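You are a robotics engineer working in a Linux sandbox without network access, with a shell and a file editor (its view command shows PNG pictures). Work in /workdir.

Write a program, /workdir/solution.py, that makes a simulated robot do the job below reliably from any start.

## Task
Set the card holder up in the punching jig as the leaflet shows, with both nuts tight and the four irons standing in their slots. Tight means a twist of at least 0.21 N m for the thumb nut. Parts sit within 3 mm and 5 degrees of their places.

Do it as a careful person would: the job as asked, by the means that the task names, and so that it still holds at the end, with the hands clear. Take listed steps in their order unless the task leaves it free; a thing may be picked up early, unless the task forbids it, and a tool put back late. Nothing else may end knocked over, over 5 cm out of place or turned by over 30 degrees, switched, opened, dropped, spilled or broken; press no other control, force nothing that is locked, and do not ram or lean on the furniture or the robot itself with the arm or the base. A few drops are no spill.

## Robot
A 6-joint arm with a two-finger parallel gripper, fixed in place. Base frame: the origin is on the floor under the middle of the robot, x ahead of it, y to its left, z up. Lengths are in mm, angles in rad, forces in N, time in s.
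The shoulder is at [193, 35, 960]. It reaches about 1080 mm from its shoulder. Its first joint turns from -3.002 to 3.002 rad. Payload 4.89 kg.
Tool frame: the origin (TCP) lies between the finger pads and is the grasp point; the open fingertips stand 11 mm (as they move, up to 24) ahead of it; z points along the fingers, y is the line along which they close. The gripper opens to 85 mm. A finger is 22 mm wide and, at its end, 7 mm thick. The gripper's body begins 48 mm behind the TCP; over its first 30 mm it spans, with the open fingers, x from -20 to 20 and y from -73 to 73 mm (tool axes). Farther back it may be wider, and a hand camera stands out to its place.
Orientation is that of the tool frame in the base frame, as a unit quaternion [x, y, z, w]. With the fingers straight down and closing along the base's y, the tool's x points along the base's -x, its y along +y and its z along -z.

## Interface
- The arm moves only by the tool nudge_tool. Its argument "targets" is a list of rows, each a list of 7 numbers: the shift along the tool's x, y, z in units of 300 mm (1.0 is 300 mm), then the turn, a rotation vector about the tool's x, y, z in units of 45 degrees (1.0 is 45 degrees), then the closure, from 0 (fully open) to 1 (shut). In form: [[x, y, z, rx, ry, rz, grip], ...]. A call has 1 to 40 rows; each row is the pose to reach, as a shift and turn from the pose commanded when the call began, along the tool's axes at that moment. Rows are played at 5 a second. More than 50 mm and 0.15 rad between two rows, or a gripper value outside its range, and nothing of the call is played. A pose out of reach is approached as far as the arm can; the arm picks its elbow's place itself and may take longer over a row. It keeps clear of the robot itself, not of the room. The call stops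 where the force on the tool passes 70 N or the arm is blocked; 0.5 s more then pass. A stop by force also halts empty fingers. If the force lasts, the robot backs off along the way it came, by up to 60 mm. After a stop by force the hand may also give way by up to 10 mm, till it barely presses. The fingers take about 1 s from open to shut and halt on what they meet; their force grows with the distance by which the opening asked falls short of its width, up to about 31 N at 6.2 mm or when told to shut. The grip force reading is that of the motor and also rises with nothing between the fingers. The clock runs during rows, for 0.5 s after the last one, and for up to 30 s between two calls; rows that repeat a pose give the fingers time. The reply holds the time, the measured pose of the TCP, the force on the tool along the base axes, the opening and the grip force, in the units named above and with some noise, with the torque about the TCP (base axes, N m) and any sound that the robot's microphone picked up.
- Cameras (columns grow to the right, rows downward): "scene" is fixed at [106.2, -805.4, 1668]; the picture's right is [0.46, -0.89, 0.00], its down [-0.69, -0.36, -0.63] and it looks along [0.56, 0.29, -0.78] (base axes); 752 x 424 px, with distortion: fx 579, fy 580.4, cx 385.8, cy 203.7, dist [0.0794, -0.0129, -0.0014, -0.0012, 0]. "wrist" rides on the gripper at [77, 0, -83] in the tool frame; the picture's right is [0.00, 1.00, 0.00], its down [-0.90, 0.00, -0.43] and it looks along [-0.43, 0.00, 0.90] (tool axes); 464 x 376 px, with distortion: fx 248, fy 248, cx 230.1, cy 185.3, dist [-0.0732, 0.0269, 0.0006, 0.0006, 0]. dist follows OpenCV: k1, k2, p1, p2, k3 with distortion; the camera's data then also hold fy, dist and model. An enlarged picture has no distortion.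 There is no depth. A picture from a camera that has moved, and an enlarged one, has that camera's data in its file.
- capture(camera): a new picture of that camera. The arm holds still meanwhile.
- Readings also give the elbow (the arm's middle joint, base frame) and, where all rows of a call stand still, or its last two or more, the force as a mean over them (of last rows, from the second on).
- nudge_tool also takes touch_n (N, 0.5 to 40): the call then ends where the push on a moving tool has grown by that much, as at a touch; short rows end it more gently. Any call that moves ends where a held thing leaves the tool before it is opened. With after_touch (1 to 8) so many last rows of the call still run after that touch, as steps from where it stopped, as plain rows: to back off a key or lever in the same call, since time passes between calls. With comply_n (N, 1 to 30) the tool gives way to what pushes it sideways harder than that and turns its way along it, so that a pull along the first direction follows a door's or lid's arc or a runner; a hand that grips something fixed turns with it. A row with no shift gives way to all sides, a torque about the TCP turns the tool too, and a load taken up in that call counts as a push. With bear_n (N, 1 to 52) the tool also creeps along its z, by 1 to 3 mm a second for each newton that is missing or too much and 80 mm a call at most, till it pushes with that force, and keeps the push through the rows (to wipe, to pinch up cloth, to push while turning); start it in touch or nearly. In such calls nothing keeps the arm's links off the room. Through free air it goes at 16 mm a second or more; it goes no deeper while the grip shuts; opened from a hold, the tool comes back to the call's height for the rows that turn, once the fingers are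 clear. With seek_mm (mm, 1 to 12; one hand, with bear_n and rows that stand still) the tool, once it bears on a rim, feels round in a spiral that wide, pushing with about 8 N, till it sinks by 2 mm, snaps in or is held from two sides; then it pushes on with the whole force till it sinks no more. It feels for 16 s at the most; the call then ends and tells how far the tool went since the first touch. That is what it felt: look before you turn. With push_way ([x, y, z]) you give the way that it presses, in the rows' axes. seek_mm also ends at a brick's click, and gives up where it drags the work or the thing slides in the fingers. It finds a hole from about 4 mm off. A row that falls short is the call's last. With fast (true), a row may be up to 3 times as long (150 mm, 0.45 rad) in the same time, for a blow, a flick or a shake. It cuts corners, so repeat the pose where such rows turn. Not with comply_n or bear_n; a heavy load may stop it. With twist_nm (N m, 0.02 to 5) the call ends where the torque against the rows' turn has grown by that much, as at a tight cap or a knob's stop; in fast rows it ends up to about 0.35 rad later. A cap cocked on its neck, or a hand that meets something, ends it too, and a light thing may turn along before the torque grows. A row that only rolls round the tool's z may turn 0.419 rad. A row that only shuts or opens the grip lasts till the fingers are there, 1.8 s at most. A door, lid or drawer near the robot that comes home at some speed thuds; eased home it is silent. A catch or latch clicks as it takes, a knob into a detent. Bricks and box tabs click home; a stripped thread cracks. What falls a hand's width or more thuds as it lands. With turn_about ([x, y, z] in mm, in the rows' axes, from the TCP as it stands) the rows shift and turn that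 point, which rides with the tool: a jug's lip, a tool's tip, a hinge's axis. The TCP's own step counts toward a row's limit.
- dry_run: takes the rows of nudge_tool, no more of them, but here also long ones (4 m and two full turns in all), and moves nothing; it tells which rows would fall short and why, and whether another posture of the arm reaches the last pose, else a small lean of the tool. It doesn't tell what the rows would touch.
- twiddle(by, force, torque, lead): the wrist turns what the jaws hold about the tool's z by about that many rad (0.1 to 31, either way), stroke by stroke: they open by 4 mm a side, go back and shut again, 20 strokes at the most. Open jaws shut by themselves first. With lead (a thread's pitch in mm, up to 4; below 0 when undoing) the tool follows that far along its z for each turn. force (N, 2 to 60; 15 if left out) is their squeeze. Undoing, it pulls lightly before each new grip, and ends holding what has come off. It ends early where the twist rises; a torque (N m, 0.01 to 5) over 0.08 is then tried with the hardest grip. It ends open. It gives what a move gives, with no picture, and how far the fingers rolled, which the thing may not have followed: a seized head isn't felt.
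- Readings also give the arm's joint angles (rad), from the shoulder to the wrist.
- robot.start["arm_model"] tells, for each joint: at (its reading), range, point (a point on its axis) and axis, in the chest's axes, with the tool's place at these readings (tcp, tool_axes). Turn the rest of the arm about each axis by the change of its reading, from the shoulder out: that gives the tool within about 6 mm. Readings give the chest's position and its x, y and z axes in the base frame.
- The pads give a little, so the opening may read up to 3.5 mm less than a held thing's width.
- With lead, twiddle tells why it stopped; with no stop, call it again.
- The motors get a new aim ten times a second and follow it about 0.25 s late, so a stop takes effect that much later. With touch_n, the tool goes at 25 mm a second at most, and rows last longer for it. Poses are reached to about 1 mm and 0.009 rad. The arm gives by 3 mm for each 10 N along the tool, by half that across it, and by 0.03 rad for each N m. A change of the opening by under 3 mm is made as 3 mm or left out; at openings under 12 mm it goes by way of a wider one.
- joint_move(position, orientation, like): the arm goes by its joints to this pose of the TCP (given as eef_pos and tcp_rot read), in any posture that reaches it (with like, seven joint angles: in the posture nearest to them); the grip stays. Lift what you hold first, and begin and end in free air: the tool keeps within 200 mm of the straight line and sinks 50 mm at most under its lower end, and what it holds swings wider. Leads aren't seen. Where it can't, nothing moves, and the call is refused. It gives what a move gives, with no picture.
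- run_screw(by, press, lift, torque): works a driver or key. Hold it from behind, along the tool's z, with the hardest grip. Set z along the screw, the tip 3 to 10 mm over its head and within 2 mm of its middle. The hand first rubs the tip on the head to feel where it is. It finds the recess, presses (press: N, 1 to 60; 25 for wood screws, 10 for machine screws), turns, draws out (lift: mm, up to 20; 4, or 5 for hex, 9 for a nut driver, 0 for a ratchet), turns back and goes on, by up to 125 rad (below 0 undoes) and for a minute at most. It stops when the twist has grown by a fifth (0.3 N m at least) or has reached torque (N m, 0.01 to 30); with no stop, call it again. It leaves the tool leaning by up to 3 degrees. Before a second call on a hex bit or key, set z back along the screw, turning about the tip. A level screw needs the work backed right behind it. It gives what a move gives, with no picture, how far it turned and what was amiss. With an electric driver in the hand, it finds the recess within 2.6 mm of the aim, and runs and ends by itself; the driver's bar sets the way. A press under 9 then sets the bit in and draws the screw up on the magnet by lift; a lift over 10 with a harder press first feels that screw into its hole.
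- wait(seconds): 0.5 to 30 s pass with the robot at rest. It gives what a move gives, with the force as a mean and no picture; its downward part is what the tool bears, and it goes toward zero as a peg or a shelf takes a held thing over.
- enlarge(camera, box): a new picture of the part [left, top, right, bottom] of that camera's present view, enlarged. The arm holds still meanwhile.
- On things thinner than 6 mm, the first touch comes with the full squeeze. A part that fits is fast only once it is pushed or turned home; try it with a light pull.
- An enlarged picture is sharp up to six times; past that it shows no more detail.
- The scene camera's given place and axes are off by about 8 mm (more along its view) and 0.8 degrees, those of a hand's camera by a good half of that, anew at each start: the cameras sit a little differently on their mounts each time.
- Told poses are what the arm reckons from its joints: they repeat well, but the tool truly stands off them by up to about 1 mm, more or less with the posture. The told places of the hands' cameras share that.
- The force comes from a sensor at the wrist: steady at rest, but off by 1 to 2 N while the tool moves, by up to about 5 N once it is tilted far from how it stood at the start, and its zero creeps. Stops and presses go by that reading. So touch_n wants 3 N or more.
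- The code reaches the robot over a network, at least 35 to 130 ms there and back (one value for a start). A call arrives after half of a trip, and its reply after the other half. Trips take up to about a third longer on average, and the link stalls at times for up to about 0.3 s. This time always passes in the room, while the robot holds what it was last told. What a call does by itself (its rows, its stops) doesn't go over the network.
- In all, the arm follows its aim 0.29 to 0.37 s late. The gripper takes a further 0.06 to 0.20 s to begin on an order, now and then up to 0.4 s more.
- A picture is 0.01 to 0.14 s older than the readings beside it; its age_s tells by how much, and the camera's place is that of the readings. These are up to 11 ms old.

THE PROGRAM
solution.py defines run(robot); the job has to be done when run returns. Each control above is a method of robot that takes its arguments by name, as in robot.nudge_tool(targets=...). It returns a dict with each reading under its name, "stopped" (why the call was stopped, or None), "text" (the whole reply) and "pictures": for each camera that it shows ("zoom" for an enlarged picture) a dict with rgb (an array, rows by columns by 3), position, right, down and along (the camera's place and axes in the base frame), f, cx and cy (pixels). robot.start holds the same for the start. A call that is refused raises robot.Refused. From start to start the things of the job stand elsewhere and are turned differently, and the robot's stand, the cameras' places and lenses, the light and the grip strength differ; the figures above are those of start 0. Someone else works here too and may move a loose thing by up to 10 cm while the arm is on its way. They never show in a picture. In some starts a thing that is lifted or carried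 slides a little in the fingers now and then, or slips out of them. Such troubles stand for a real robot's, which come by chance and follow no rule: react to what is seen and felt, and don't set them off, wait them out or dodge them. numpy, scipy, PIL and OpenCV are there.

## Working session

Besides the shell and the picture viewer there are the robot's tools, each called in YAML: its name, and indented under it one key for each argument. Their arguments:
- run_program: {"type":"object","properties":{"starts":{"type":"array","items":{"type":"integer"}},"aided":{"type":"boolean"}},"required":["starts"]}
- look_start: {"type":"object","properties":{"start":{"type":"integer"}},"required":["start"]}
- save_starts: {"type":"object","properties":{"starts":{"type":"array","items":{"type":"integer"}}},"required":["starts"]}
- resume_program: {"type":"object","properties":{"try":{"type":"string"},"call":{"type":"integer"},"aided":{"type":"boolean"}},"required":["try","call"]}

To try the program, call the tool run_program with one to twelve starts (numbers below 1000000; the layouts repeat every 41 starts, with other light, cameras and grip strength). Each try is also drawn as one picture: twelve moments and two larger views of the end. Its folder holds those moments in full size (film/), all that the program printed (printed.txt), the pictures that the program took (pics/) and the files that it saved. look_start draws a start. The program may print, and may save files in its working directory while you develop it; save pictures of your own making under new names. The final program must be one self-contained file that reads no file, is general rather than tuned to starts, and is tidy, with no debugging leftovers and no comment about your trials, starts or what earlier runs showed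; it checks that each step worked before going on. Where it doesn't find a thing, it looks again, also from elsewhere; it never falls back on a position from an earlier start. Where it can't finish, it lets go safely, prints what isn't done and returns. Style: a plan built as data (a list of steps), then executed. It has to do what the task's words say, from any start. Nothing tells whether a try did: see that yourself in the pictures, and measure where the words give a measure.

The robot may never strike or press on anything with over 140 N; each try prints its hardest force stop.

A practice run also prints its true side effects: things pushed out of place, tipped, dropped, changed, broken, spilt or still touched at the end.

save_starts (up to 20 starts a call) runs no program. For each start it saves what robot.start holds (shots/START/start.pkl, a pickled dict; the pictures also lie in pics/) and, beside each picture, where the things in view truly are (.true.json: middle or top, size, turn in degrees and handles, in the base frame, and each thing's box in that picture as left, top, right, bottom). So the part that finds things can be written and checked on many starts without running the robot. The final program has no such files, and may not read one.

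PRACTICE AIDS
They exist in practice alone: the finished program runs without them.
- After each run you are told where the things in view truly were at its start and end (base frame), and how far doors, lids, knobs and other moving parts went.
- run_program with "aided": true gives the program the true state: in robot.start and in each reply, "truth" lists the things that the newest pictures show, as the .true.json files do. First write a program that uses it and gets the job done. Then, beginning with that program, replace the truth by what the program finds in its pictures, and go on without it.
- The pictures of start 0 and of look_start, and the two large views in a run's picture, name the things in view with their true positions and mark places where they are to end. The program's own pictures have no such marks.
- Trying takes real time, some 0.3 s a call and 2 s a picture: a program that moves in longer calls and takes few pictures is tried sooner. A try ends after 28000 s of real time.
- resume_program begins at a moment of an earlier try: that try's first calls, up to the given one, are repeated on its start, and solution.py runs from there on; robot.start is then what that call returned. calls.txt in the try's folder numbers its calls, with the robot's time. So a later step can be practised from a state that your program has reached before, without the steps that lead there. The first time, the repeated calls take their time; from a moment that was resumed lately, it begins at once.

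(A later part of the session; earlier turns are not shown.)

```bash
cd /workdir; cat src/f_bench.py
```

```text
# ---------------------------------------------------------------- at the bench

SEEN = 0.3          # the least agreement at which an outline counts as seen


class Bench:
    """What is known of the bench, and moving and looking over it."""

    def __init__(self, robot):
        self.robot, self.arm = robot, Arm(robot)
        self.lens, self.lens_tool = View(robot.start["pictures"]["wrist"]), self.arm.pose
        self.mount = np.zeros(6)
        self.table = USUAL_BENCH
        self.places = {}
        self.leaflet = np.zeros((0, 3))
        self.loose = []
        self.seated = []
        self.held, self.hold = None, None       # the part in the fingers, and its pose in the tool's frame

    # -------- moving

    def obstacles(self, but=None):
        """Points on the tops of all that stands on the bench."""
        tops = [self.leaflet] + [carry(part.pose, part.kind.top()) for part in self.loose if part is not but]
        if JIG in self.places:
            jig = self.places[JIG]
            tops += [carry(jig, [(side * STUD[0], STUD[1], STUD_TOP) for side in (-1, 1)])]
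            tops += [carry(jig @ step.seat, step.kind.top()) for step in self.seated]
        return np.concatenate(tops)

    def surroundings(self, part):
        """Close points on all that stands round a part and is higher than its underside."""
        tops = [carry(pose, fixture.relief) for fixture, pose in self.places.items()]
        tops += [carry(pose, patch(*kind.half, 0, spacing=4.0) if kind.crest is None else kind.crest)
                 for kind, pose in [(each.kind, each.pose) for each in self.loose if each is not part]
                 + [(step.kind, self.places[JIG] @ step.seat) for step in self.seated]]
        tops = np.concatenate(tops)
        local = carry(np.linalg.inv(part.pose), tops)
        return tops[(np.linalg.norm(local[:, :2], axis=1) < 90) & (local[:, 2] > 0.8 - part.kind.height)]

    def safe_height(self, tools):
        """The least height of the TCP at which the hand and its load pass over everything along these poses."""
        points, tops = hand_points(max(self.arm.gap, self.arm.opening)), self.obstacles()
        if self.held:
            points = np.concatenate([points, carry(self.hold, self.held.kind.foot())])
        height = -math.inf
        for tool in tools:
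            hand = carry(at_height(tool, 0), points)
            under = np.where(cdist(hand[:, :2], tops[:, :2]) < 17, tops[:, 2], -math.inf).max(1, initial=self.table + 34)
            height = max(height, (under + 10 - hand[:, 2]).max())
        return height

    def move(self, *goals, **options):
        why = self.arm.move(*goals, **options)
        if why:
            raise Trouble(f"the arm stopped: {why}")

    def travel(self, goal):
        """Go up, over everything, and down to the goal or to the least safe height over it."""
        arm = self.arm
        goal = at_height(goal, min(max(goal[2, 3], self.safe_height([goal])), arm.ceiling(goal)))
        if goal[2, 3] < self.table + 20:
            raise Trouble("the place is out of reach")
        way = [arm.aim] + arm.path(goal, 15)
        height = self.safe_height(way)
        free = [tool for tool in way if arm.ceiling(tool) > height] or [max(way, key=arm.ceiling)]
        stops = [at_height(tool, max(tool[2, 3], min(height, arm.ceiling(tool)))) for tool in (way[0], free[0], free[-1], goal)]
        for stop in stops + [goal]:
            if not np.allclose(stop, arm.aim, atol=0.02):
                self.move(stop, stride=20 if apart(stop, arm.aim) < 3 else 30 if self.held else 40)

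    def vantage(self, place, height, turn=0.0):
        """The hand so high over a place, or as near to that as the arm reaches."""
        arm = self.arm
        radius, bearing = arm.polar(place)
        spots = [(*(arm.axis + r * np.array([math.cos(bearing), math.sin(bearing)])), self.table + height)
                 for r in np.arange(max(radius, 380), 370, -10)]
        return next(tool for tool in (tool_at(spot, arm.shoulder_turn(spot) + turn) for spot in spots) if arm.reaches(raised(tool, 20)))

    def overlook(self, place, height, turn=0.0):
        self.travel(self.vantage(place, height, turn))
        return self.look()

    # -------- looking

    def look(self, points=None, margin=0.0):
        """A picture from the hand camera, enlarged on these points."""
        size = np.array(self.lens.rgb.shape[1::-1])
        centre, half = size / 2, size / 2
        if points is not None:
            self.lens.remount(self.mount)
            points = np.concatenate([points + shift for shift in patch(margin, margin, 0)])
            pixels = self.lens.project(carry(self.lens_tool @ np.linalg.inv(self.arm.pose), points))
            low, high = pixels.min(0) - 6, pixels.max(0) + 6
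            half = half / np.clip((size / (high - low)).min(), 1, 6)
            centre = np.clip((low + high) / 2, half, size - half)
        reply = self.robot.enlarge(camera="wrist", box=[int(edge) for edge in np.r_[centre - half, centre + half]])
        return View(reply["pictures"]["zoom"], self.mount)

    def sightings(self, view, fixture, centre, radius, cell):
        place = np.array([*centre[:2], self.table + fixture.height])
        return search([view], fixture.outline, place, radius, np.arange(0, math.pi, 0.04), cell, 2)

    def find_fixtures(self, wanted):
        """Follow up what the scene camera shows with the hand camera; with no lead, look from elsewhere.
        Returns the hand camera's picture of each."""
        arm, found, visited = self.arm, {}, []
        scene, bearing = View(self.robot.capture(camera="scene")["pictures"]["scene"]), arm.polar(arm.pose[:3, 3])[1]
        swings = [0.5, -0.5, 1.0, -1.0, 1.5, -1.5, 2.0, -2.0]
        while swings:
            leads = [(score - fixture.score, pose[:3, 3]) for fixture in wanted if fixture not in found
                     for pose, score in self.sightings(scene, fixture, arm.axis, 1000, 5)
                     if score > fixture.score and all(np.linalg.norm(pose[:2, 3] - spot[:2]) > 60 for spot in visited)]
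            if leads:
                spot = max(leads, key=lambda lead: lead[0])[1]
            else:
                way = bearing + swings.pop(0)
                spot = arm.axis + 620 * np.array([math.cos(way), math.sin(way)])
            visited.append(spot)
            view = self.overlook(spot, 310)
            for fixture in set(wanted) - set(found):
                pose, score = self.sightings(view, fixture, arm.pose[:2, 3], 330, 3)[0]
                pose, share = refine([view], fixture.outline, pose, (5, 5, 15, 0, 0, 0.05), 8)
                if score > fixture.score and share > SEEN:
                    self.places[fixture], found[fixture], bearing = pose, view, arm.polar(pose[:3, 3])[1]
            if len(found) == len(wanted):
                return found
            scene = View(self.robot.capture(camera="scene")["pictures"]["scene"])
        raise Trouble("not found: " + ", ".join(fixture.name for fixture in wanted if fixture not in found))

    def note_tray(self, tray, view):
        """Fit the tray, tell its front from its back by what it keeps, and list its parts."""
        view.remount(self.mount)
        pose = refine([view], tray.outline, at_height(self.places[tray], self.table + tray.height), (5, 5, 0, 0, 0, 0.05), 10)[0]

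        def stock(pose):
            return [Part(kind, pose @ level(x, y, z - tray.height)) for kind in KINDS if kind.tray is tray for x, y, z in kind.homes]

        def evidence(pose):
            return sum(search([view], part.kind.outline, part.pose[:3, 3], 10, yaw_of(pose) + np.array([-0.05, 0, 0.05]), 1.5, 1)[0][1]
                       for part in stock(pose))

        self.places[tray] = max((pose, pose @ level(0, 0, 0, math.pi)), key=evidence)
        self.loose = [part for part in self.loose if part.kind.tray is not tray] + stock(self.places[tray])

    def feel_jig(self):
        """The height of the jig's top, by a light touch in its middle."""
        arm, jig = self.arm, self.places[JIG]
        arm.opening = 0
        self.travel(tool_at(jig[:3, 3], arm.shoulder_turn(jig[:3, 3])))
        self.move(at_height(arm.aim, jig[2, 3] + tip_reach(0) + 20), stride=4, touch_n=4)
        if not arm.move(raised(arm.aim, -45), stride=1.5, touch_n=3):
            raise Trouble("the jig was not felt")
        top = arm.pose[2, 3] - tip_reach(0)
        arm.opening = 0
        self.move(raised(arm.aim, 50), stride=20)
        arm.opening = FULL_GAP
        return top

    def survey(self):
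        """Find the jig and the trays, and set the hand camera right by the jig."""
        arm, views = self.arm, []
        sights = self.find_fixtures((JIG, LEATHER_TRAY, IRON_TRAY))
        for tray in (LEATHER_TRAY, IRON_TRAY):
            self.note_tray(tray, sights[tray])
        self.leaflet = carry(self.places[IRON_TRAY], LEAFLET)
        jig = self.places[JIG]
        for turn, ahead, aside, height in ((0, -15, 85, 190), (0, -15, -85, 190), (1.3, -15, 0, 150), (-2.2, -15, 0, 150),
                                           (-1.1, -40, 0, 130), (0, -15, 0, 100)):
            self.travel(tool_at(jig[:3, 3] + height * UP, arm.shoulder_turn(jig[:3, 3]) + turn) @ level(-ahead, aside, 0))
            views.append(self.look(carry(jig, JIG.outline.points), 12))
        self.mount, self.places[JIG], share = calibrate(views, JIG.outline, jig)
        if share < 0.6:
            raise Trouble("the jig did not stay where it was seen")
        self.mount, jig, _ = calibrate(views, JIG.outline, at_height(self.places[JIG], self.feel_jig()))
        self.places[JIG] = max((jig, jig @ level(0, 0, 0, math.pi)),
                               key=lambda pose: refine(views, STUD_TOPS, pose, (1, 1, 1, 0, 0, 0.01), 1.5)[1])
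        self.table = jig[2, 3] - JIG.height
        for tray in (LEATHER_TRAY, IRON_TRAY):
            self.note_tray(tray, sights[tray])

    def follow_jig(self):
        """Look at the jig from here, or else from above. Returns how far it has moved."""
        was, sigmas = self.places[JIG], (3, 3, 0, 0, 0, 0.03)
        pose, share = locate([self.look(carry(was, JIG.outline.points), 10)], JIG.outline, was, sigmas, 20, 0.2)
        for turn in (0, 1.2, -1.2):
            if share < (SEEN if apart(pose, was) > 2 else 0.15):
                pose, share = locate([self.overlook(was[:3, 3], 260, turn)], JIG.outline, was, sigmas, 140, 1.5)
        if share < 0.15:
            raise Trouble("the jig is not to be seen")
        self.places[JIG] = pose
        return apart(pose, was) + 85 * abs(wrap(yaw_of(pose) - yaw_of(was)))

    def study(self, kind, lead):
        """Look at a lead from two sides. Returns the best fit, at any height and tilt, and its agreement."""
        arm, views = self.arm, []
        cell, step = grain(kind.outline)
        size = np.abs(kind.outline.points[:, :2]).max()
        for aside in (-35, 35):
            self.travel(self.vantage(lead[:3, 3], 70 + kind.height + size) @ level(0, aside, 0))
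            views.append(self.look(carry(lead, kind.outline.points), 22))
        yaws = yaw_of(lead) + step * np.arange(-3, 4) if kind.period else [0.0]
        leads = [search(views, kind.outline, (*lead[:2, 3], self.table + kind.height + rise), 20, yaws, cell, 1)[0] for rise in range(0, 45, 3)]
        sigmas = (4, 4, 4, 0.15, 0.15, 0.06 if kind.period else 0)
        return max((refine(views, kind.outline, pose, sigmas, reach) for pose, _ in sorted(leads, key=lambda lead: -lead[1])[:3]
                    for reach in (2.5 * cell, 5 * cell)), key=lambda fit: fit[1])

    def is_other(self, part, pose):
        """Whether this is where another part of the same kind is known to be."""
        others = [each.pose for each in self.loose if each.kind is part.kind and each is not part and not each.lost]
        others += [self.places[JIG] @ step.seat for step in self.seated if step.kind is part.kind]
        return any(apart(pose, other) < 14 for other in others)

    def hunt(self, part):
        """Look all round for a part that is not where it was."""
        kind, centre, tried = part.kind, part.pose[:3, 3], []
        cell, step = grain(kind.outline)
        yaws = np.arange(0, kind.period or step, step)
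        for way, out, turn in [(0, 0, 0), (0, 0, 1.5)] + [(k * math.pi / 2, 170, 0) for k in range(4)]:
            spot = np.array([centre[0] + out * math.cos(way), centre[1] + out * math.sin(way), self.table + kind.height + 8])
            self.travel(self.vantage(spot, 240, turn))
            views = [self.look(patch(75, 75, 0, corner) + spot) for corner in patch(70, 70, 0, spacing=140)[:, :2]]
            for lead, score in search(views, kind.outline, spot, 140, yaws, cell, 6):
                if score < 0.4 or self.is_other(part, lead) or any(apart(lead, each) < 10 for each in tried):
                    continue
                tried.append(lead)
                pose, share = self.study(kind, lead)
                if share > 0.5 and not self.is_other(part, pose):
                    part.pose, part.lost, part.astray = pose, False, True
                    return
        raise Trouble(f"the {kind.name} is not to be found")
```

```bash
cd /workdir; cat src/g_work.py
```

```text
# ---------------------------------------------------------------- the work

class Worker(Bench):
    """The steps of the plan."""

    def unease(self, tool, gap, tops, sweep=(0,)):
        """Small for a pose with room round the hand and with the wrist near its middle."""
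        tools = [tool @ level(0, 0, 0, turn) for turn in sweep]
        room = min(clearance(carry(each, hand_points(gap)), tops, 5) for each in tools)
        return 100 * (not self.arm.reaches(raised(tool, 70))) + 0.5 * max(0, 16 - room) + 0.2 * max(abs(self.arm.wrist_turn(each)) for each in tools) ** 2

    def landing(self, step, hold):
        """The easiest pose of a part, held so, on its seat. Returns its unease too."""
        seat, sweep = self.places[JIG] @ step.seat, (-1.2, 0, 1.2) if step.kind is NUT else (0,)
        tops = np.concatenate([self.leaflet] + [carry(part.pose, part.kind.top()) for part in self.loose])
        seats = [seat @ level(0, 0, 0, turn) for turn in np.arange(0, 6, step.kind.period or math.pi)]
        return min(((self.unease(each @ np.linalg.inv(hold), step.kind.grip.release, tops, sweep), each) for each in seats), key=lambda pair: pair[0])

    def best_grasp(self, part, step):
        """The easiest way to take the part and bring it to its seat, in the part's frame."""
        arm, kind, grip = self.arm, part.kind, part.kind.grip
        tops, close_by = self.obstacles(but=part), self.surroundings(part)

        def unease(turn, lean, shift):
            tool = part.pose @ grasp_of(kind, turn, lean, shift)
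            if not arm.reaches(raised(tool, 70)):
                return math.inf
            room = clearance(carry(tool, fingertip_points(grip.opening, grip.width)), close_by, 2) if part.astray else 99
            return (self.unease(tool, grip.opening, tops) + self.landing(step, np.linalg.inv(grasp_of(kind, turn if kind.period else 0, lean, shift)))[0]
                    + 4 * max(0, 3 - room) + 12 * abs(lean) + 0.1 * abs(shift) + 0.1 * abs(wrap(heading(tool) - heading(arm.aim))))

        thin = part.astray and kind.height < 3
        turns = np.arange(0, 6.2, math.pi if kind.period else math.pi / 12)
        shifts = (0, -8, 8, -16, 16) if part.astray and kind.tray is LEATHER_TRAY else (0,)
        grasps = []
        for lean in (-0.45, 0.45) if thin else (0, 0.12, 0.24, 0.36, 0.48):
            grasps += [(unease(turn, lean, shift), turn, lean, shift) for turn in turns for shift in shifts]
            if min(grasps)[0] < 5:
                break
        if min(grasps)[0] == math.inf:
            raise Trouble(f"the {kind.name} is out of reach")
        return grasp_of(kind, *min(grasps)[1:])

    def approach(self, part, step):
        """Hover over the part and see it. Returns the tool's pose for the grasp."""
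        arm, kind = self.arm, part.kind
        for _ in range(5):
            if part.lost:
                arm.opening = FULL_GAP
                self.hunt(part)
            grasp = self.best_grasp(part, step)
            arm.opening = kind.grip.opening
            hover = raised(part.pose @ grasp, kind.grip.depth + 32)
            self.travel(hover)
            if arm.aim[2, 3] > hover[2, 3] + 1 and clearance(carry(hover, hand_points(arm.opening)), self.obstacles(but=part), 5) > 8:
                self.move(hover, stride=8, touch_n=5)
            view = self.look(carry(part.pose, kind.outline.points), 8)
            pose, share = locate([view], kind.outline, part.pose, (3, 3, 0.4, 0, 0, 0.04 if kind.period else 0), 14, 0.2 if kind.period else 0)
            part.lost = share < (SEEN if part.astray else 0.45)
            if not part.lost:
                was, part.pose = part.pose, pose
                if apart(pose, was) < 8:
                    return pose @ grasp
        raise Trouble(f"the {kind.name} does not stay in sight")

    def descend(self, tool, within, spare=0.0):
        """Bring the open fingers down to this pose, or onto what lies at most so far above it."""
        arm = self.arm
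        way = UP - tool[:3, 1] * tool[2, 1]
        over = level(*(way * (arm.aim[2, 3] - tool[2, 3]) / way[2])) @ tool
        self.move(over, stride=10)
        arm.settle(over, (0, 0, 20), within)
        met = arm.move(level(*(way * (spare + 3))) @ tool, stride=4, touch_n=6) if spare else None
        met = met or arm.move(tool, stride=1.5 if spare else 4, touch_n=3 if spare else 6)
        if met and arm.pose[2, 3] > tool[2, 3] + spare:
            raise Trouble("the fingers met something on their way down")

    def grips(self, kind):
        return self.arm.lost_at is None and abs(self.arm.gap - kind.grip.width + 1) < 3.2

    def take(self, step):
        arm, kind, grip = self.arm, step.kind, step.kind.grip
        part = next(part for part in self.loose if part.kind is kind)
        tool = self.approach(part, step)
        part.lost = True
        self.descend(tool, 0.6, max(0, grip.depth - kind.height + 3) if part.astray else 0)
        arm.lost_at = None
        arm.fingers(max(0.0, grip.width - grip.squeeze))
        if not self.grips(kind):
            raise Trouble(f"the fingers missed the {kind.name}")
        self.loose.remove(part)
        self.held = part
        self.hold = seen_from(arm.pose, part.pose)
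        if not kind.period:
            self.hold = self.hold @ level(0, 0, 0, heading(np.linalg.inv(self.hold)))
        self.move(raised(arm.aim, 32), stride=10)

    def see_held(self):
        """Measure how the part sits in the fingers."""
        kind, guess = self.held.kind, self.arm.pose @ self.hold
        outline = kind.front or kind.outline
        views = [self.look(carry(guess, outline.points), 6)]
        tilt = 0.004 if kind is WASHER else 0.03
        pose, share = locate(views, outline, guess, (2, 1, 0.15, tilt / 3, tilt, 0.03 if kind.period and not kind.front else 0), 0, 0)
        if not self.grips(kind) or share < 0.15:
            raise Trouble(f"the {kind.name} is not in the fingers as it should be")
        self.hold = seen_from(self.arm.pose, pose)

    def lead_in(self, step):
        """How far over its seat a part first meets its guides."""
        return step.kind.guide + step.kind.height - step.seat[2, 3]

    def bring(self, step):
        """Hold the part just over its guides. Returns the tool's pose that puts it on its seat."""
        arm, lead = self.arm, self.lead_in(step)

        def goal():
            seat, pose = self.landing(step, self.hold)[1], arm.pose @ self.hold
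            if tilt_of(pose) < 0.02:
                foot = carry(pose, (0, 0, -step.kind.height))
                pose = level(*(foot + step.kind.height * UP), yaw_of(pose))
            return seat @ np.linalg.inv(pose) @ arm.pose

        for _ in range(4):
            self.travel(raised(goal(), lead + 10))
            if self.follow_jig() < 4 and apart(arm.pose, goal()) < 8:
                break
        else:
            raise Trouble("the jig does not stay in its place")
        if arm.aim[2, 3] > goal()[2, 3] + lead + 25:
            self.see_held()
            self.move(at_height(goal(), arm.aim[2, 3]), stride=10)
            self.move(raised(goal(), lead + 12), stride=5, touch_n=5)
            self.follow_jig()
        self.see_held()
        return goal()

    def insert(self, step, goal, push):
        """Lower the part onto its guides and down them. Returns how far over its seat it came to rest."""
        arm = self.arm
        mouth = raised(goal, self.lead_in(step) + 4)
        self.move(at_height(goal, max(arm.aim[2, 3], mouth[2, 3])), stride=10)
        if not arm.move(mouth, stride=2.5, touch_n=4):
            arm.settle(mouth, carry(self.hold, (0, 0, -step.kind.height)), 0.22)
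            arm.move(raised(goal, -2.5), stride=1.5, touch_n=push)
        if not self.grips(step.kind):
            raise Trouble(f"the {step.kind.name} has left the fingers")
        return arm.pose[2, 3] - goal[2, 3]

    def seat(self, step):
        """Fetch the part, unless it is in hand, and put it on its seat. The fingers still hold it."""
        if not self.held:
            self.take(step)
        for push in (5, 7, 9, 11):
            short = self.insert(step, self.bring(step), push)
            if short < step.kind.slack:
                return
            self.move(raised(self.arm.aim, max(0, self.lead_in(step) - short) + 8), stride=5)
        raise Trouble(f"the {step.kind.name} does not go onto its seat")

    def let_go(self):
        arm, part = self.arm, self.held
        part.pose, part.lost = arm.pose @ self.hold, True
        arm.fingers(part.kind.grip.release)
        self.held = None
        self.loose.insert(0, part)
        return part

    def confirm(self, step, part):
        """Lift the open hand off the part and see that it sits in its place."""
        arm, kind = self.arm, step.kind
        self.move(raised(arm.aim, kind.grip.depth + 32), stride=15)
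        self.follow_jig()
        seat = self.places[JIG] @ step.seat
        view = self.look(carry(seat, kind.outline.points), 8)
        pose, share = locate([view], kind.outline, seat, (3, 3, 0.6, 0, 0, 0.03 if kind.period else 0), 10, 0)
        off = seen_from(seat, pose)
        if share < SEEN or apart(pose, seat) > (8 if kind.front and kind.period else 2) or abs(yaw_of(off)) > (0.2 if kind.front else 0.05):
            raise Trouble(f"the {kind.name} does not sit in its place")
        self.loose.remove(part)
        self.seated.append(step)

    def lay(self, step):
        self.seat(step)
        self.confirm(step, self.let_go())

    # -------- the nuts

    def reach_nut(self, step, rise):
        """Put the open fingers round a nut that stands about so far over its seat. Returns how far it does."""
        arm = self.arm
        arm.opening = NUT.grip.opening
        grasp = grasp_of(NUT, 0)
        seat = raised(self.landing(step, np.linalg.inv(grasp))[1], rise)
        tool = seat @ grasp
        if apart(arm.aim, tool) > 3:
            self.travel(raised(tool, 30))
        else:
            self.move(raised(arm.aim, 30), raised(tool, 30), stride=15)
        was = self.places[JIG]
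        if self.follow_jig() > 8:
            raise Trouble("the jig has moved")
        seat = self.places[JIG] @ seen_from(was, seat)
        pose, share = refine([self.look(carry(seat, NUT.outline.points), 8)], NUT.outline, seat, (0.3, 0.3, 4, 0, 0, 0), 3)
        if share < SEEN:
            raise Trouble("the nut is not on its stud")
        self.descend(at_height(seat, pose[2, 3]) @ grasp, 0.35)
        return rise + pose[2, 3] - seat[2, 3]

    def run_down(self, step, rise):
        """Turn the nut between the fingers down its stud until it is tight."""
        for _ in range(8):
            why = self.arm.twiddle(by=5 * math.pi, force=15, torque=TIGHT, lead=THREAD_PITCH)
            if why and "torque" in why:
                return
            rise = self.reach_nut(step, max(0.0, rise - 2.5 * THREAD_PITCH))
        raise Trouble("the nut does not come tight")

    def screw_on(self, step):
        self.seat(replace(step, seat=raised(step.seat, NUT_RUN)))
        part = self.let_go()
        self.loose.remove(part)
        self.run_down(step, self.reach_nut(step, NUT_RUN - 2.5))
        self.loose.insert(0, part)
        self.confirm(step, part)

    def tighten(self, step):
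        """Twist the nut until it answers with the full torque."""
        arm = self.arm
        for _ in range(4):
            if self.reach_nut(step, 0.0) > 2:
                raise Trouble("the nut stands too high")
            arm.fingers(0)
            why = arm.play([arm.aim @ level(0, 0, 0, 0.02 * k) for k in range(1, 31)], twist_nm=TIGHT)
            arm.fingers(NUT.grip.opening)
            if why and "torque" in why:
                return self.move(raised(arm.aim, 30), stride=15)
        raise Trouble("the nut does not come tight")

    # -------- the plan

    def recover(self):
        """Get the hand free after a step went wrong."""
        arm = self.arm
        if self.held and not self.grips(self.held.kind):
            part = self.let_go()
            part.pose = level(*(arm.pose if arm.lost_at is None else arm.lost_at)[:2, 3], self.table + part.kind.height)
        if not self.held and arm.opening < arm.gap + 1:
            arm.fingers(min(FULL_GAP, arm.gap + 8))
        arm.move(raised(arm.aim, 40), stride=10)

    def perform(self, step):
        action = {"lay": self.lay, "stand": self.lay, "screw on": self.screw_on, "tighten": self.tighten}[step.action]
        for _ in range(TRIES):
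            try:
                return action(step)
            except Trouble as trouble:
                print(f"{step}: {trouble}")
                self.recover()
        raise Trouble(f"could not {step}")

    def withdraw(self):
        arm = self.arm
        arm.move(at_height(arm.aim, max(arm.aim[2, 3], min(self.table + 250, arm.ceiling(arm.aim)))), stride=20)


TRIES = 5


def run(robot):
    worker, steps = Worker(robot), list(PLAN)
    try:
        worker.survey()
        while steps:
            worker.perform(steps[0])
            steps.pop(0)
    except Trouble as trouble:
        print(f"Stopped: {trouble}. Not done: " + "; ".join(map(str, steps)))
    worker.withdraw()
```

```bash
cd /workdir; cat dev/hook.py dev/mk.py dev/lib2.py; cat dev/v5.py
```

```text
# ================= dev hook
import pickle, time, sys
_LOG=open('log.txt','w',buffering=1)
def show(p): return '[%.1f %.1f %.1f y%.1f t%.1f]'%(*p[:3,3],math.degrees(yaw_of(p)),math.degrees(tilt_of(p)))
class Proxy:
    def __init__(s,r): s.r=r; s.start=r.start; s.Refused=r.Refused; s.n=0; s.truth={}; s.t=0; s.pic=0
    def __getattr__(s,name):
        def call(**k):
            fake=False
            if name=='nudge_tool' and ARMED[0] and W[0].held and np.linalg.norm(k['targets'][-1][:3])>.25 and len(k['targets'])>5 and abs((W[0].arm.aim[:3,:3]@k['targets'][-1][:3])[2])<.1:
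                rows=k['targets']; i=int(ARMED[0]*(len(rows)-2)); ARMED[0]=0; fake=True
                k['targets']=[r[:6]+[r[6] if j<i else max(0,1-(W[0].arm.gap+14)/85)] for j,r in enumerate(rows[:i+4])]
            rep=getattr(s.r,name)(**k); s.n+=1
            if fake: rep['stopped']='INJECTED: the held thing left the tool'
            pass; s.t=rep.get('time',s.t)
            why=rep.get('stopped')
            if why and "row's line" not in why: log('   STOP',name,why[:70],rep.get('eef_pos'))
            if 'twist_nm' in k or name=='twiddle': log('   MOMENT',rep['moment'],rep['finger_gap'],rep['finger_force'])
            snd=[l for l in rep['text'].split('\n') if 'sound' in l.lower() or 'heard' in l.lower() or 'microphone' in l.lower()]
            if snd: log('   SOUND',snd[0][:120])
            if rep.get('truth'):
                s.last=rep['truth']
                for t in rep['truth']:
                    same=s.truth.setdefault(t['name'],[]); c=np.array(t['centre'])
                    if not any(np.linalg.norm(c-o)<2.5 for o in same):
                        if len(same)>=(2 if any(w in t['name'] for w in('washer','nut','stitching')) else 1) and name in('enlarge','capture') and not(W[0] and W[0].held and W[0].held.kind.name==t['name']): log('   TRUTH',t['name'],t['centre'],t['yaw'],t.get('tilt'))
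                        same.append(c)
            return rep
        return call
P=[None]; W=[None]; ARMED=[0]; DROPS={}
def log(*a): print('%3d %4.0fs'%(P[0].n,P[0].t),*a,file=_LOG)
def true_near(name,pose,h):
    c=carry(pose,(0,0,-h/2)); L=[t for t in getattr(P[0],'last',[]) if t['name']==name]
    if not L: return ''
    t=min(L,key=lambda t:np.linalg.norm(c-t['centre']))
    return 'T%s y%.0f t%s'%(np.round(np.r_[t['centre'][:2]-c[:2],t['foot_top_z'][0]-c[2]+h/2],1),wrap(t['yaw']-math.degrees(yaw_of(pose)),180),t.get('tilt'))
def wrapm(cls,name,after):
    f=getattr(cls,name)
    def g(s,*a,**k):
        pre=None if getattr(s,'hold',None) is None else s.hold.copy()
        r=f(s,*a,**k); after(s,a,r,pre); return r
    setattr(cls,name,g)
_refine=refine; _locate=locate; LAST=[0]
def locate(*a):
    r=_locate(*a); LAST[0]=r[1]; LAST.append(r[0]); ARGS[0]=a; return r
ARGS=[0]
def wide():
    v,o,g,sg=ARGS[0][:4]; p,sh=_refine(v,o,g,(4,1,4,.02,.1,sg[5]),3); return 'wide'+show(seen_from(g,p))+'%.2f'%sh
_settle=Arm.settle
def settle(s,g,pt,w):
    n=P[0].n; _settle(s,g,pt,w)
    if w<.3: log('  settle',P[0].n-n,np.round((carry(s.pose,pt)-carry(g,pt))[:2],2))
Arm.settle=settle
wrapm(Bench,'find_fixtures',lambda s,a,r,p:log('fixtures',*[show(x) for x in s.places.values()]))
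wrapm(Bench,'survey',lambda s,a,r,p:log('survey',np.round(s.mount*[1,1,1,1e3,1e3,1e3],1),*[f.name[:4]+show(x) for f,x in s.places.items()],true_near(JIG.name,s.places[JIG],14)))
wrapm(Bench,'follow_jig',lambda s,a,r,p:log(' jig moved %.1f share %.2f'%(r,LAST[0])) if r>.7 or LAST[0]<.35 else None)
wrapm(Worker,'approach',lambda s,a,r,p:log(' found',show(a[0].pose),'%.2f'%LAST[0],true_near(a[0].kind.name,a[0].pose,a[0].kind.height),'wrist %.1f lean %.2f'%(s.arm.wrist_turn(r),math.acos(min(1,-r[2,2])))))
wrapm(Worker,'see_held',lambda s,a,r,p:log(' held',show(seen_from(p,s.hold)),'%.2f'%LAST[0],wide(),'gap',s.arm.gap,true_near(s.held.kind.name,s.arm.pose@s.hold,s.held.kind.height)))
wrapm(Worker,'insert',lambda s,a,r,p:log(' insert short %.1f'%r,np.round((s.arm.pose-a[1])[:2,3],1),s.arm.force))
wrapm(Worker,'confirm',lambda s,a,r,p:log(' placed',show(seen_from(s.places[JIG]@a[0].seat,LAST[-1])),'%.2f'%LAST[0],true_near(a[0].kind.name,s.places[JIG]@a[0].seat,a[0].kind.height)))
wrapm(Worker,'reach_nut',lambda s,a,r,p:log(' nut rise %.1f (thought %.1f)'%(r,a[1]),'wrist %.1f'%s.arm.joints[6]))
wrapm(Bench,'study',lambda s,a,r,p:log(' study',show(a[1]),'->',show(r[0]),'%.2f'%r[1],true_near(a[0].name,r[0],a[0].height)))
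_search=search
def search(*a):
    r=_search(*a)
    if a[3]==140 and a[6]>3: log(' leads',*['%.0f,%.0f:%.2f'%(*p[:2,3],sc) for p,sc in r])
    return r
_perform=Worker.perform
def perform(s,step):
    KI={k:i for i,k in enumerate(KINDS)}
    st=dict(mount=s.mount,table=s.table,places={f.name:p for f,p in s.places.items()},leaflet=s.leaflet,loose=[(KI[p.kind],p.pose) for p in s.loose],seated=[PLAN.index(x) for x in s.seated],step=PLAN.index(step),call=P[0].n,model=P[0].start['arm_model'],lens={**P[0].start['pictures']['wrist'],'rgb':None},lens_tool=s.lens_tool,opening=s.arm.opening)
    pickle.dump(st,open('state%d.pkl'%PLAN.index(step),'wb'))
    log('STEP',PLAN.index(step),step,'(real %.0fs)'%(time.time()-T0)); return _perform(s,step)
Worker.perform=perform
_print=print
def print(*a,**k):
    if 'file' not in k: log('PRINT',str(a[0])[:150])
    _print(*([str(a[0])[:150]] if 'file' not in k else a),**k)
_run=run; _init=Bench.__init__; T0=time.time()
RESUME=None
def init(s,robot):
    W[0]=s
    if RESUME:
        st=pickle.loads(RESUME); robot.start['arm_model']=st['model']; robot.start['pictures']={'wrist':{**st['lens'],'rgb':np.zeros((376,464,3),np.uint8)}}
    _init(s,robot)
    if RESUME:
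        s.mount,s.table,s.leaflet,s.lens_tool=st['mount'],st['table'],st['leaflet'],st['lens_tool']; s.arm.opening=st['opening']
        s.places={f:st['places'][f.name] for f in (JIG,LEATHER_TRAY,IRON_TRAY)}; s.loose=[Part(KINDS[i],p) for i,p in st['loose']]; s.seated=[PLAN[i] for i in st['seated']]
        P[0].n=st['call']; s.survey=lambda:None; FIRST[0]=st['step']
Bench.__init__=init
FIRST=[0]; ONLY=None
_perform2=Worker.perform
def perform2(s,step):
    i=PLAN.index(step)
    if i<FIRST[0] or (ONLY is not None and i not in ONLY): return
    ARMED[0]=DROPS.get(i,0)
    return _perform2(s,step)
Worker.perform=perform2
def run(robot):
    P[0]=Proxy(robot); _run(P[0]); log('END real %.0fs'%(time.time()-T0))
"""mk.py [final] [resume=DIR:STEP] [only=python-expr] [extra=file]"""
import sys,glob,pickle
o=dict(a.split('=',1) if '=' in a else (a,1) for a in sys.argv[1:])
s=''.join(open(f).read() for f in sorted(glob.glob('/workdir/src/[a-z]_*.py')))
if 'final' not in o:
    s+=open('/workdir/dev/hook.py').read()
    if 'resume' in o:
        d,k=o['resume'].split(':'); b=open(f'/workdir/runs/{d}/state{k}.pkl','rb').read(); s+='RESUME=%r\n'%b; print('resume at call',pickle.loads(b)['call'])
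    if 'only' in o: s+='ONLY=%s\n'%o['only']
    if 'drops' in o: s+='DROPS=%s\n'%o['drops']
    if 'extra' in o: s+=open(o['extra']).read()
open('/workdir/solution.py','w').write(s); compile(s,'solution.py','exec')
import pickle,json,glob,time,sys,os
sys.path.insert(0,'/workdir/dev'); from mont import mont
exec(''.join(open(f).read() for f in sorted(glob.glob('/workdir/src/[a-z]_*.py'))))
def view_of(d):
    v=View.__new__(View); v.__dict__.update(d); v.rgb=v.rgb.astype(np.float32); return v
def load(png,mount=np.zeros(6)):
    j=json.load(open(png[:-4]+'.json')); j['rgb']=cv2.imread(png)[...,::-1].copy()
    return View(j,mount)
def show(p): return '[%.2f %.2f %.2f | %.2f tilt %.2f]'%(*p[:3,3],math.degrees(yaw_of(p)),math.degrees(tilt_of(p)))
CAM=frame((77,0,-83),np.array([[0,1,0],[-.903,0,-.43],[-.43,0,.903]]).T)
def draw(v,outl,pose,im=None,col=(0,255,0)):
    if im is None: im=np.ascontiguousarray(v.rgb[...,::-1]).astype(np.uint8)
    for p in v.project(carry(pose,outl.seen(carry(np.linalg.inv(pose),v.eye)).points)): cv2.circle(im,(int(p[0]*16),int(p[1]*16)),12,col,-1,cv2.LINE_AA,4)
    return im
def plan(v,T,x,z,half=75,cell=.4,y=0):
    s=np.arange(-half,half,cell); X,Y=np.meshgrid(s+x,y-s)
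    px=v.project(carry(T,np.stack([X,Y,0*X+z],-1))); im=np.ascontiguousarray(v.sample(px)[...,::-1]).astype(np.uint8)
    for g in range(-200,201,10):
        c=int((g-x+half)/cell); r=int((half-g+y)/cell)
        if 0<=c<im.shape[1]: cv2.line(im,(c,0),(c,6),(0,255,0),1); (g%20==0) and cv2.putText(im,str(g),(c-8,16),0,.3,(0,255,0))
        if 0<=r<im.shape[0]: cv2.line(im,(0,r),(6,r),(0,255,0),1); (g%20==0) and cv2.putText(im,str(g),(8,r+3),0,.3,(0,255,0))
    return im
exec(open('/workdir/dev/lib2.py').read())
def rest(tilt,roll,h): return stepped(level(0,0,h/2),(0,0,0,0,tilt,0),(0,0,-h/2))@level(0,0,0,roll)
ims=[]
for s in (7,9,10,6):
    for d in pickle.load(open(f'runs/026_start{s}/drops.pkl','rb')):
        if not(d['close'] and d['truth'].get('tilt',0)>20): continue
        t0=time.time(); V=[view_of(x) for x in d['close']]; c=d['truth']['centre']
        if 'nut' in d['kind']: shape,h,R=NUT_BODY,31,[rest(math.pi,0,31)]; yaws=[0]
        else: shape,h=iron_body(7 if 'narrow' in d['kind'] else 11,ANY_STEP),105; R=[rest(math.pi/2,r,105) for r in (0,math.pi/2)]; yaws=np.arange(0,6.28,.04)
        poses=[p for r in R for p in swung(level(*c)@r,yaws,(0,0,-h/2))]
        L=search(V,shape,poses,8,1.2,2)
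        p,sh=max((refine(V,shape,q,(4,4,4,.15,.15,.2 if h>50 else 0),r,(0,0,-h/2)) for q,_ in L for r in (3,6)),key=lambda f:f[1])
        print(s,d['kind'][:6],'%.2f %.2f'%(L[0][1],sh),np.round(carry(p,(0,0,-h/2))-c,1),'tilt %.0f/%d'%(math.degrees(tilt_of(p)),d['truth']['tilt']),'roll %.2f %.2f'%tuple(p[2,:2]),'%.1fs'%(time.time()-t0))
        ims.append(draw(V[0],shape,p))
mont([ims[k] for k in (0,2,3,4,7,8,9,10)],4,'tmp/m.png',0.85)
```

View /workdir/start0/pics/000_scene.png

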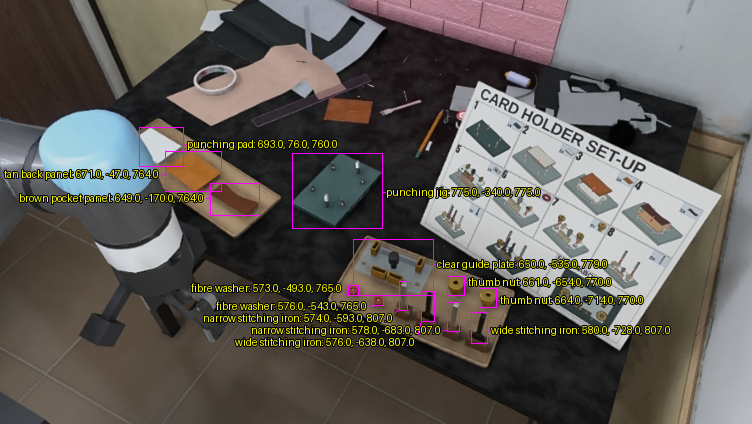

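```bash
cd /workdir; ls runs; ls dev; nproc; cat dev/p6.py; cat runs/019_start1/log.txt | cut -c1-170 | head -150
```

```text
002_start0
003_start0
004_start2
005_start2
006_start2
007_start2
008_start2
009_start2
010_start2
011_start2
012_start2
013_start2
014_start0
014_start1
014_start10
014_start14
014_start16
014_start3
014_start4
014_start5
014_start6
014_start7
014_start8
014_start9
015_start0
016_start0
017_start0
018_start3
018_start8
019_start1
019_start3
019_start4
019_start5
020_start1
021_start1
022_start1
023_start1
024_start4
024_start5
024_start8
025_start4
025_start5
025_start8
026_start10
026_start6
026_start7
026_start9
e1.py
e2.py
e3.py
e4.py
e5.py
g1.py
g2.py
g3.py
g4.py
geo.py
hook.py
lib.py
lib2.py
mk.py
mont.py
p1.py
p2.py
p3.py
p4.py
p5.py
p6.py
s1.py
s2.py
s3.py
s4.py
t1.py
t2.py
t3.py
t4.py
t5.py
t6.py
t7.py
t8.py
u1.py
v1.py
v2.py
v3.py
v4.py
v5.py
x1.py
2

def run(robot):
    P[0]=Proxy(robot); w=Worker(P[0]); arm=w.arm; w.survey(); out=[]
    rng=np.random.default_rng(int(w.places[JIG][0,3]))
    if not RESUME:
        w.perform(PLAN[3]) if False else None
    for step in (PLAN[6],PLAN[10],PLAN[12],PLAN[7],PLAN[11],PLAN[13]):
        kind=step.kind; ARMED[0]=rng.uniform(.05,1)
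        try: w.take(step); w.bring(step); log('no drop?'); w.let_go()
        except Trouble as t: log(t); w.recover()
        part=next(p for p in w.loose if p.kind is kind); w.loose.remove(part)
        arm.opening=85; spot=np.r_[part.pose[:2,3],w.table+15]
        w.travel(w.vantage(spot,240)); tiles=[]; tr={}
        for corner in patch(70,70,0,spacing=140)[:,:2]:
            tiles.append(w.look(patch(75,75,0,corner)+spot))
            for t in P[0].last:
                if t['name']==kind.name: tr[tuple(t['centre'])]=t
        old=[o['truth']['centre'] for o in out if o['truth']]+[p.pose[:3,3] for p in w.loose if p.kind is kind]
        c=[t for t in tr.values() if all(np.linalg.norm(np.subtract(t['centre'],o)[:2])>8 for o in old)]
        t=min(c,key=lambda t:np.linalg.norm(t['centre'][:2]-spot[:2])) if c else None
        log('DROPPED',kind.name,np.round(spot),t and (t['centre'],t['yaw'],t.get('tilt'))); close=[]
        if t:
            for aside in (-35,35):
                w.travel(w.vantage(t['centre'],150)@level(0,aside,0)); close.append(w.look(patch(*[20 if kind is NUT else 55]*2,0)+t['centre'],10))
        pack=lambda v:{**v.__dict__,'rgb':v.rgb.astype(np.uint8)}
        out.append(dict(kind=kind.name,spot=spot,tiles=list(map(pack,tiles)),close=list(map(pack,close)),truth=t,table=w.table,places={f.name:p for f,p in w.places.items()}))
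        pickle.dump(out,open('drops.pkl','wb'))
  8   10s fixtures [666.3 -312.7 758.1 y89.6 t0.0] [577.6 -584.5 757.1 y90.1 t0.0] [634.5 -13.0 757.4 y89.3 t0.0]
 32   49s survey [ 4.7  4.8 -7.1  1.4 -0.  -7.2] punc[670.7 -310.3 763.9 y-89.9 t0.0] iron[582.3 -584.1 761.9 y-88.9 t0.0] leat[636.3 -7.9 761.9 y-90.3 t0.0] T[-0.7  0.3 
 32   49s STEP 0 lay the punching pad (real 43s)
 36   55s  found [639.0 117.6 764.8 y-88.3 t0.0] 1.00 T[-1.   0.4  0.2] y0 t0 wrist 1.5 lean 0.00
 45   70s  held [0.2 1.1 0.2 y-0.3 t0.0] 0.87 wide[-0.5 0.2 2.9 y0.4 t2.5]0.68 gap 64.1 T[-1.1  0.9 -0. ] y0 t0
 51   78s   settle 4 [0.01 0.15]
 52   85s  insert short 0.3 [ 0.3 -0.4] [-0.5  0.6  0.7]
 56   88s  placed [0.3 0.6 0.3 y-0.0 t0.0] 0.90
 56   88s STEP 1 lay the tan back panel (real 89s)
 59   92s  found [638.1 -7.7 765.3 y-92.4 t0.0] 0.97 T[-1.1  0.7 -0.3] y0 t0 wrist 1.4 lean 0.00
 70  108s  held [0.2 1.5 -0.0 y0.0 t0.1] 0.80 wide[0.2 1.5 -0.1 y0.0 t0.1]0.84 gap 67.9 T[-0.6  0.2 -1. ] y-0 t0
 79  121s   settle 7 [-0.32 -0.05]
 80  127s  insert short 0.7 [-0.1 -0.3] [-0.2  0.4  1.3]
 84  130s  placed [0.2 0.6 0.3 y0.0 t0.0] 0.84
 84  130s STEP 2 lay the brown pocket panel (real 150s)
 87  133s  found [637.2 -132.5 764.6 y-87.3 t0.0] 1.00 T[-0.2  0.5  0.4] y0 t0 wrist 1.1 lean 0.00
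101  153s  held [-0.2 1.2 0.1 y0.7 t0.5] 0.74 wide[-0.2 1.3 0.1 y0.7 t0.5]0.74 gap 31.3 T[-0.9  0.6  0. ] y0 t0
103  156s   settle 0 [-0.11 -0.14]
104  161s  insert short 1.9 [ 0.1 -0.1] [-0.7  0.3  1.3]
108  164s  placed [-0.4 0.1 0.3 y-0.2 t0.0] 0.56
108  164s STEP 3 lay the clear guide plate (real 192s)
111  169s  found [612.2 -509.9 785.5 y-89.3 t0.0] 0.68 T[-1.2 -0.1 -2.4] y0 t0 wrist -0.9 lean 0.00
120  182s  jig moved 0.3 share 0.32
121  182s  held [0.2 -0.4 -0.1 y-0.1 t0.3] 0.69 wide[0.2 -0.4 -0.2 y-0.1 t0.4]0.69 gap 19.7 T[-0.6  0.3 -1.9] y-0 t0
124  186s   settle 1 [ 0.03 -0.23]
125  191s  insert short -0.1 [-0.1  0.2] [-0.6  0.6  1.1]
129  194s  placed [-0.4 0.1 0.1 y0.0 t0.0] 0.83
129  194s STEP 4 lay the left fibre washer (real 230s)
133  200s  found [536.7 -466.4 766.6 y-88.9 t0.0] 1.00 T[-0.7  0.4  0.4] y-0 t0 wrist 0.1 lean 0.00
143  214s  held [0.6 0.7 -0.1 y0.0 t0.1] 0.93 wide[1.0 0.7 -0.7 y-0.0 t1.3]1.00 gap 18.0 T[-1.8  0.2  0.8] y-31 t0
147  221s   settle 2 [0.1  0.06]
148  224s  insert short 1.5 [0.3 0.2] [0.1 0.6 0.6]
152  228s  placed [0.2 0.4 -0.5 y0.0 t0.0] 0.77
152  228s STEP 5 lay the right fibre washer (real 285s)
157  235s  found [537.4 -517.1 766.5 y-88.9 t0.0] 1.00 T[-1.4  1.1  0.5] y-0 t0 wrist 0.6 lean 0.12
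168  252s  held [0.6 -0.1 -0.1 y0.0 t0.2] 0.79 wide[1.3 -0.1 -1.0 y-0.0 t1.5]1.00 gap 18.0 T[-1.7 -0.6  0.2] y-1 t0
170  255s   settle 0 [-0.04  0.02]
171  259s  insert short 1.8 [0.2 0. ] [0.4 0.6 1.1]
175  262s  placed [0.2 0.2 -0.6 y-0.0 t0.0] 0.73
175  262s STEP 6 screw on the left thumb nut (real 340s)
178  267s  found [618.4 -630.1 786.0 y-88.9 t0.0] 0.79 T[-1.4  0.1 -0. ] y-0 t0 wrist 0.3 lean 0.00
189  284s  held [0.3 0.7 -0.0 y0.0 t2.2] 0.77 wide[0.4 0.8 -0.2 y0.0 t2.3]0.84 gap 27.3 T[-0.8 -0.4 -0. ] y-15 t2
193  290s   settle 2 [ 0.04 -0.21]
194  292s  insert short -2.9 [0.1 0.6] [-0.8  2.7 -0.2]
204  304s  nut rise 7.8 (thought 7.5) wrist -0.6
212  370s  nut rise 4.7 (thought 4.7) wrist -0.6
221  437s  nut rise 1.3 (thought 1.5) wrist -0.6
222  474s    STOP twiddle the twist at the wrist rose to the torque asked for
224  476s  jig moved 0.7 share 0.65
225  476s  placed [-0.5 0.3 0.6 y-0.0 t0.0] 0.93
225  476s STEP 7 screw on the right thumb nut (real 759s)
229  482s  found [619.1 -690.4 785.8 y-88.9 t0.0] 0.75 T[-1.1  0.4  0.2] y-0 t0 wrist 0.8 lean 0.00
240  500s  held [0.4 0.6 -0.2 y0.0 t2.0] 0.78 wide[0.9 0.6 -0.9 y0.0 t1.8]0.78 gap 26.7 T[-0.9  0.3 -0. ] y15 t1
243  504s   settle 1 [-0.11 -0.2 ]
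244  506s  insert short -3.0 [-0.1  0.2] [ 0.2  1.2 -0.4]
252  516s  nut rise 8.0 (thought 7.5) wrist -0.7
260  581s  nut rise 4.4 (thought 4.8) wrist -0.7
271  651s  nut rise 1.7 (thought 1.3) wrist -0.7
272  679s    STOP twiddle the twist at the wrist rose to the torque asked for
274  680s  jig moved 0.7 share 0.63
275  680s  placed [0.5 0.1 0.1 y0.0 t0.0] 0.88
275  680s STEP 8 tighten the left thumb nut (real 1154s)
278  686s  jig moved 0.8 share 0.68
282  691s  nut rise -0.2 (thought 0.0) wrist -0.6
294  714s  nut rise -0.2 (thought 0.0) wrist -0.6
305  736s  nut rise -0.1 (thought 0.0) wrist -0.6
314  755s  nut rise 0.1 (thought 0.0) wrist -0.6
317  766s PRINT tighten the left thumb nut: the nut does not come tight
327  779s  nut rise 0.0 (thought 0.0) wrist -0.6
336  798s  nut rise 0.0 (thought 0.0) wrist -0.6
348  822s  nut rise -0.1 (thought 0.0) wrist -0.6
357  840s  nut rise -0.1 (thought 0.0) wrist -0.6
359  843s    STOP nudge_tool stopped in row 3: the torque grew by the amount asked; the commanded pose is now the measured one
361  846s STEP 9 tighten the right thumb nut (real 1528s)
368  854s  nut rise 0.2 (thought 0.0) wrist -0.7
370  860s    STOP nudge_tool stopped in row 12: the torque grew by the amount asked; the commanded pose is now the measured one
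372  863s STEP 10 stand the left narrow stitching iron (real 1562s)
376  869s  found [532.7 -566.2 860.1 y-90.1 t0.0] 0.88 T[ 0.3  0.2 -0.1] y1 t1 wrist 0.5 lean 0.00
386  885s  held [0.0 -0.0 0.0 y0.0 t0.2] 1.00 wide[-2.3 0.1 3.0 y-0.0 t0.9]1.00 gap 8.1 T[-1.3  0.  -0.5] y0 t0
397  902s   settle 9 [-0.31  0.14]
398  908s  insert short 0.2 [0.1 0. ] [-0.8  0.9  0.4]
402  911s  placed [0.0 3.9 0.5 y0.6 t0.0] 1.00
402  911s STEP 11 stand the right narrow stitching iron (real 1620s)
405  916s  found [533.3 -656.0 860.0 y-89.5 t0.0] 0.75 T[-0.3 -0.   0. ] y1 t1 wrist 0.5 lean 0.00
415  934s  held [0.2 0.8 0.0 y-0.0 t0.2] 1.00 wide[-1.8 0.9 2.6 y-0.0 t0.9]1.00 gap 8.1 T[-1.3 -0.6 -0.3] y-0 t0
421  944s   settle 4 [0.13 0.11]
422  950s  insert short 0.2 [-0.1  0. ] [-0.7  1.1  0.8]
426  953s  placed [-0.2 4.7 0.2 y0.2 t0.0] 1.00
426  953s STEP 12 stand the left wide stitching iron (real 1670s)
429  958s  found [532.8 -611.0 859.9 y-89.1 t0.0] 1.00 T[0.2 0.  0.1] y0 t1 wrist 0.5 lean 0.00
439  974s  held [0.5 1.4 -0.0 y-0.0 t0.3] 0.61 wide[1.4 1.4 -1.2 y0.0 t0.3]0.61 gap 8.1 T[-0.9  0.3 -0. ] y-0 t0
441  978s   settle 0 [-0.05 -0.21]
442  984s  insert short -0.7 [-0.  -0.1] [-1.3  1.5  4.5]
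446  987s  placed [-0.5 -0.6 0.1 y-0.1 t0.0] 0.50
446  987s STEP 13 stand the right wide stitching iron (real 1716s)
450  993s  found [533.8 -701.0 859.9 y-89.3 t0.0] 0.56 T[0.2 0.  0.1] y0 t1 wrist 0.4 lean 0.00
459 1010s  held [0.4 1.4 -0.0 y-0.0 t0.3] 0.92 wide[0.6 1.4 -0.2 y0.0 t0.3]0.92 gap 8.1 T[-1.1  0.5  0.3] y-0 t0
463 1015s  held [-0.1 0.1 -0.0 y0.0 t0.0] 0.81 wide[1.0 0.1 -1.5 y0.0 t0.4]0.81 gap 8.1 T[-0.3  0.2 -0.4] y-0 t0
475 1033s   settle 10 [-0.21  0.12]
476 1038s  insert short -0.5 [ 0.5 -0. ] [-1.5  1.4  3.8]
480 1042s  placed [-0.4 -1.0 -0.2 y-0.1 t0.0] 0.81
481 1044s END real 1787s
```

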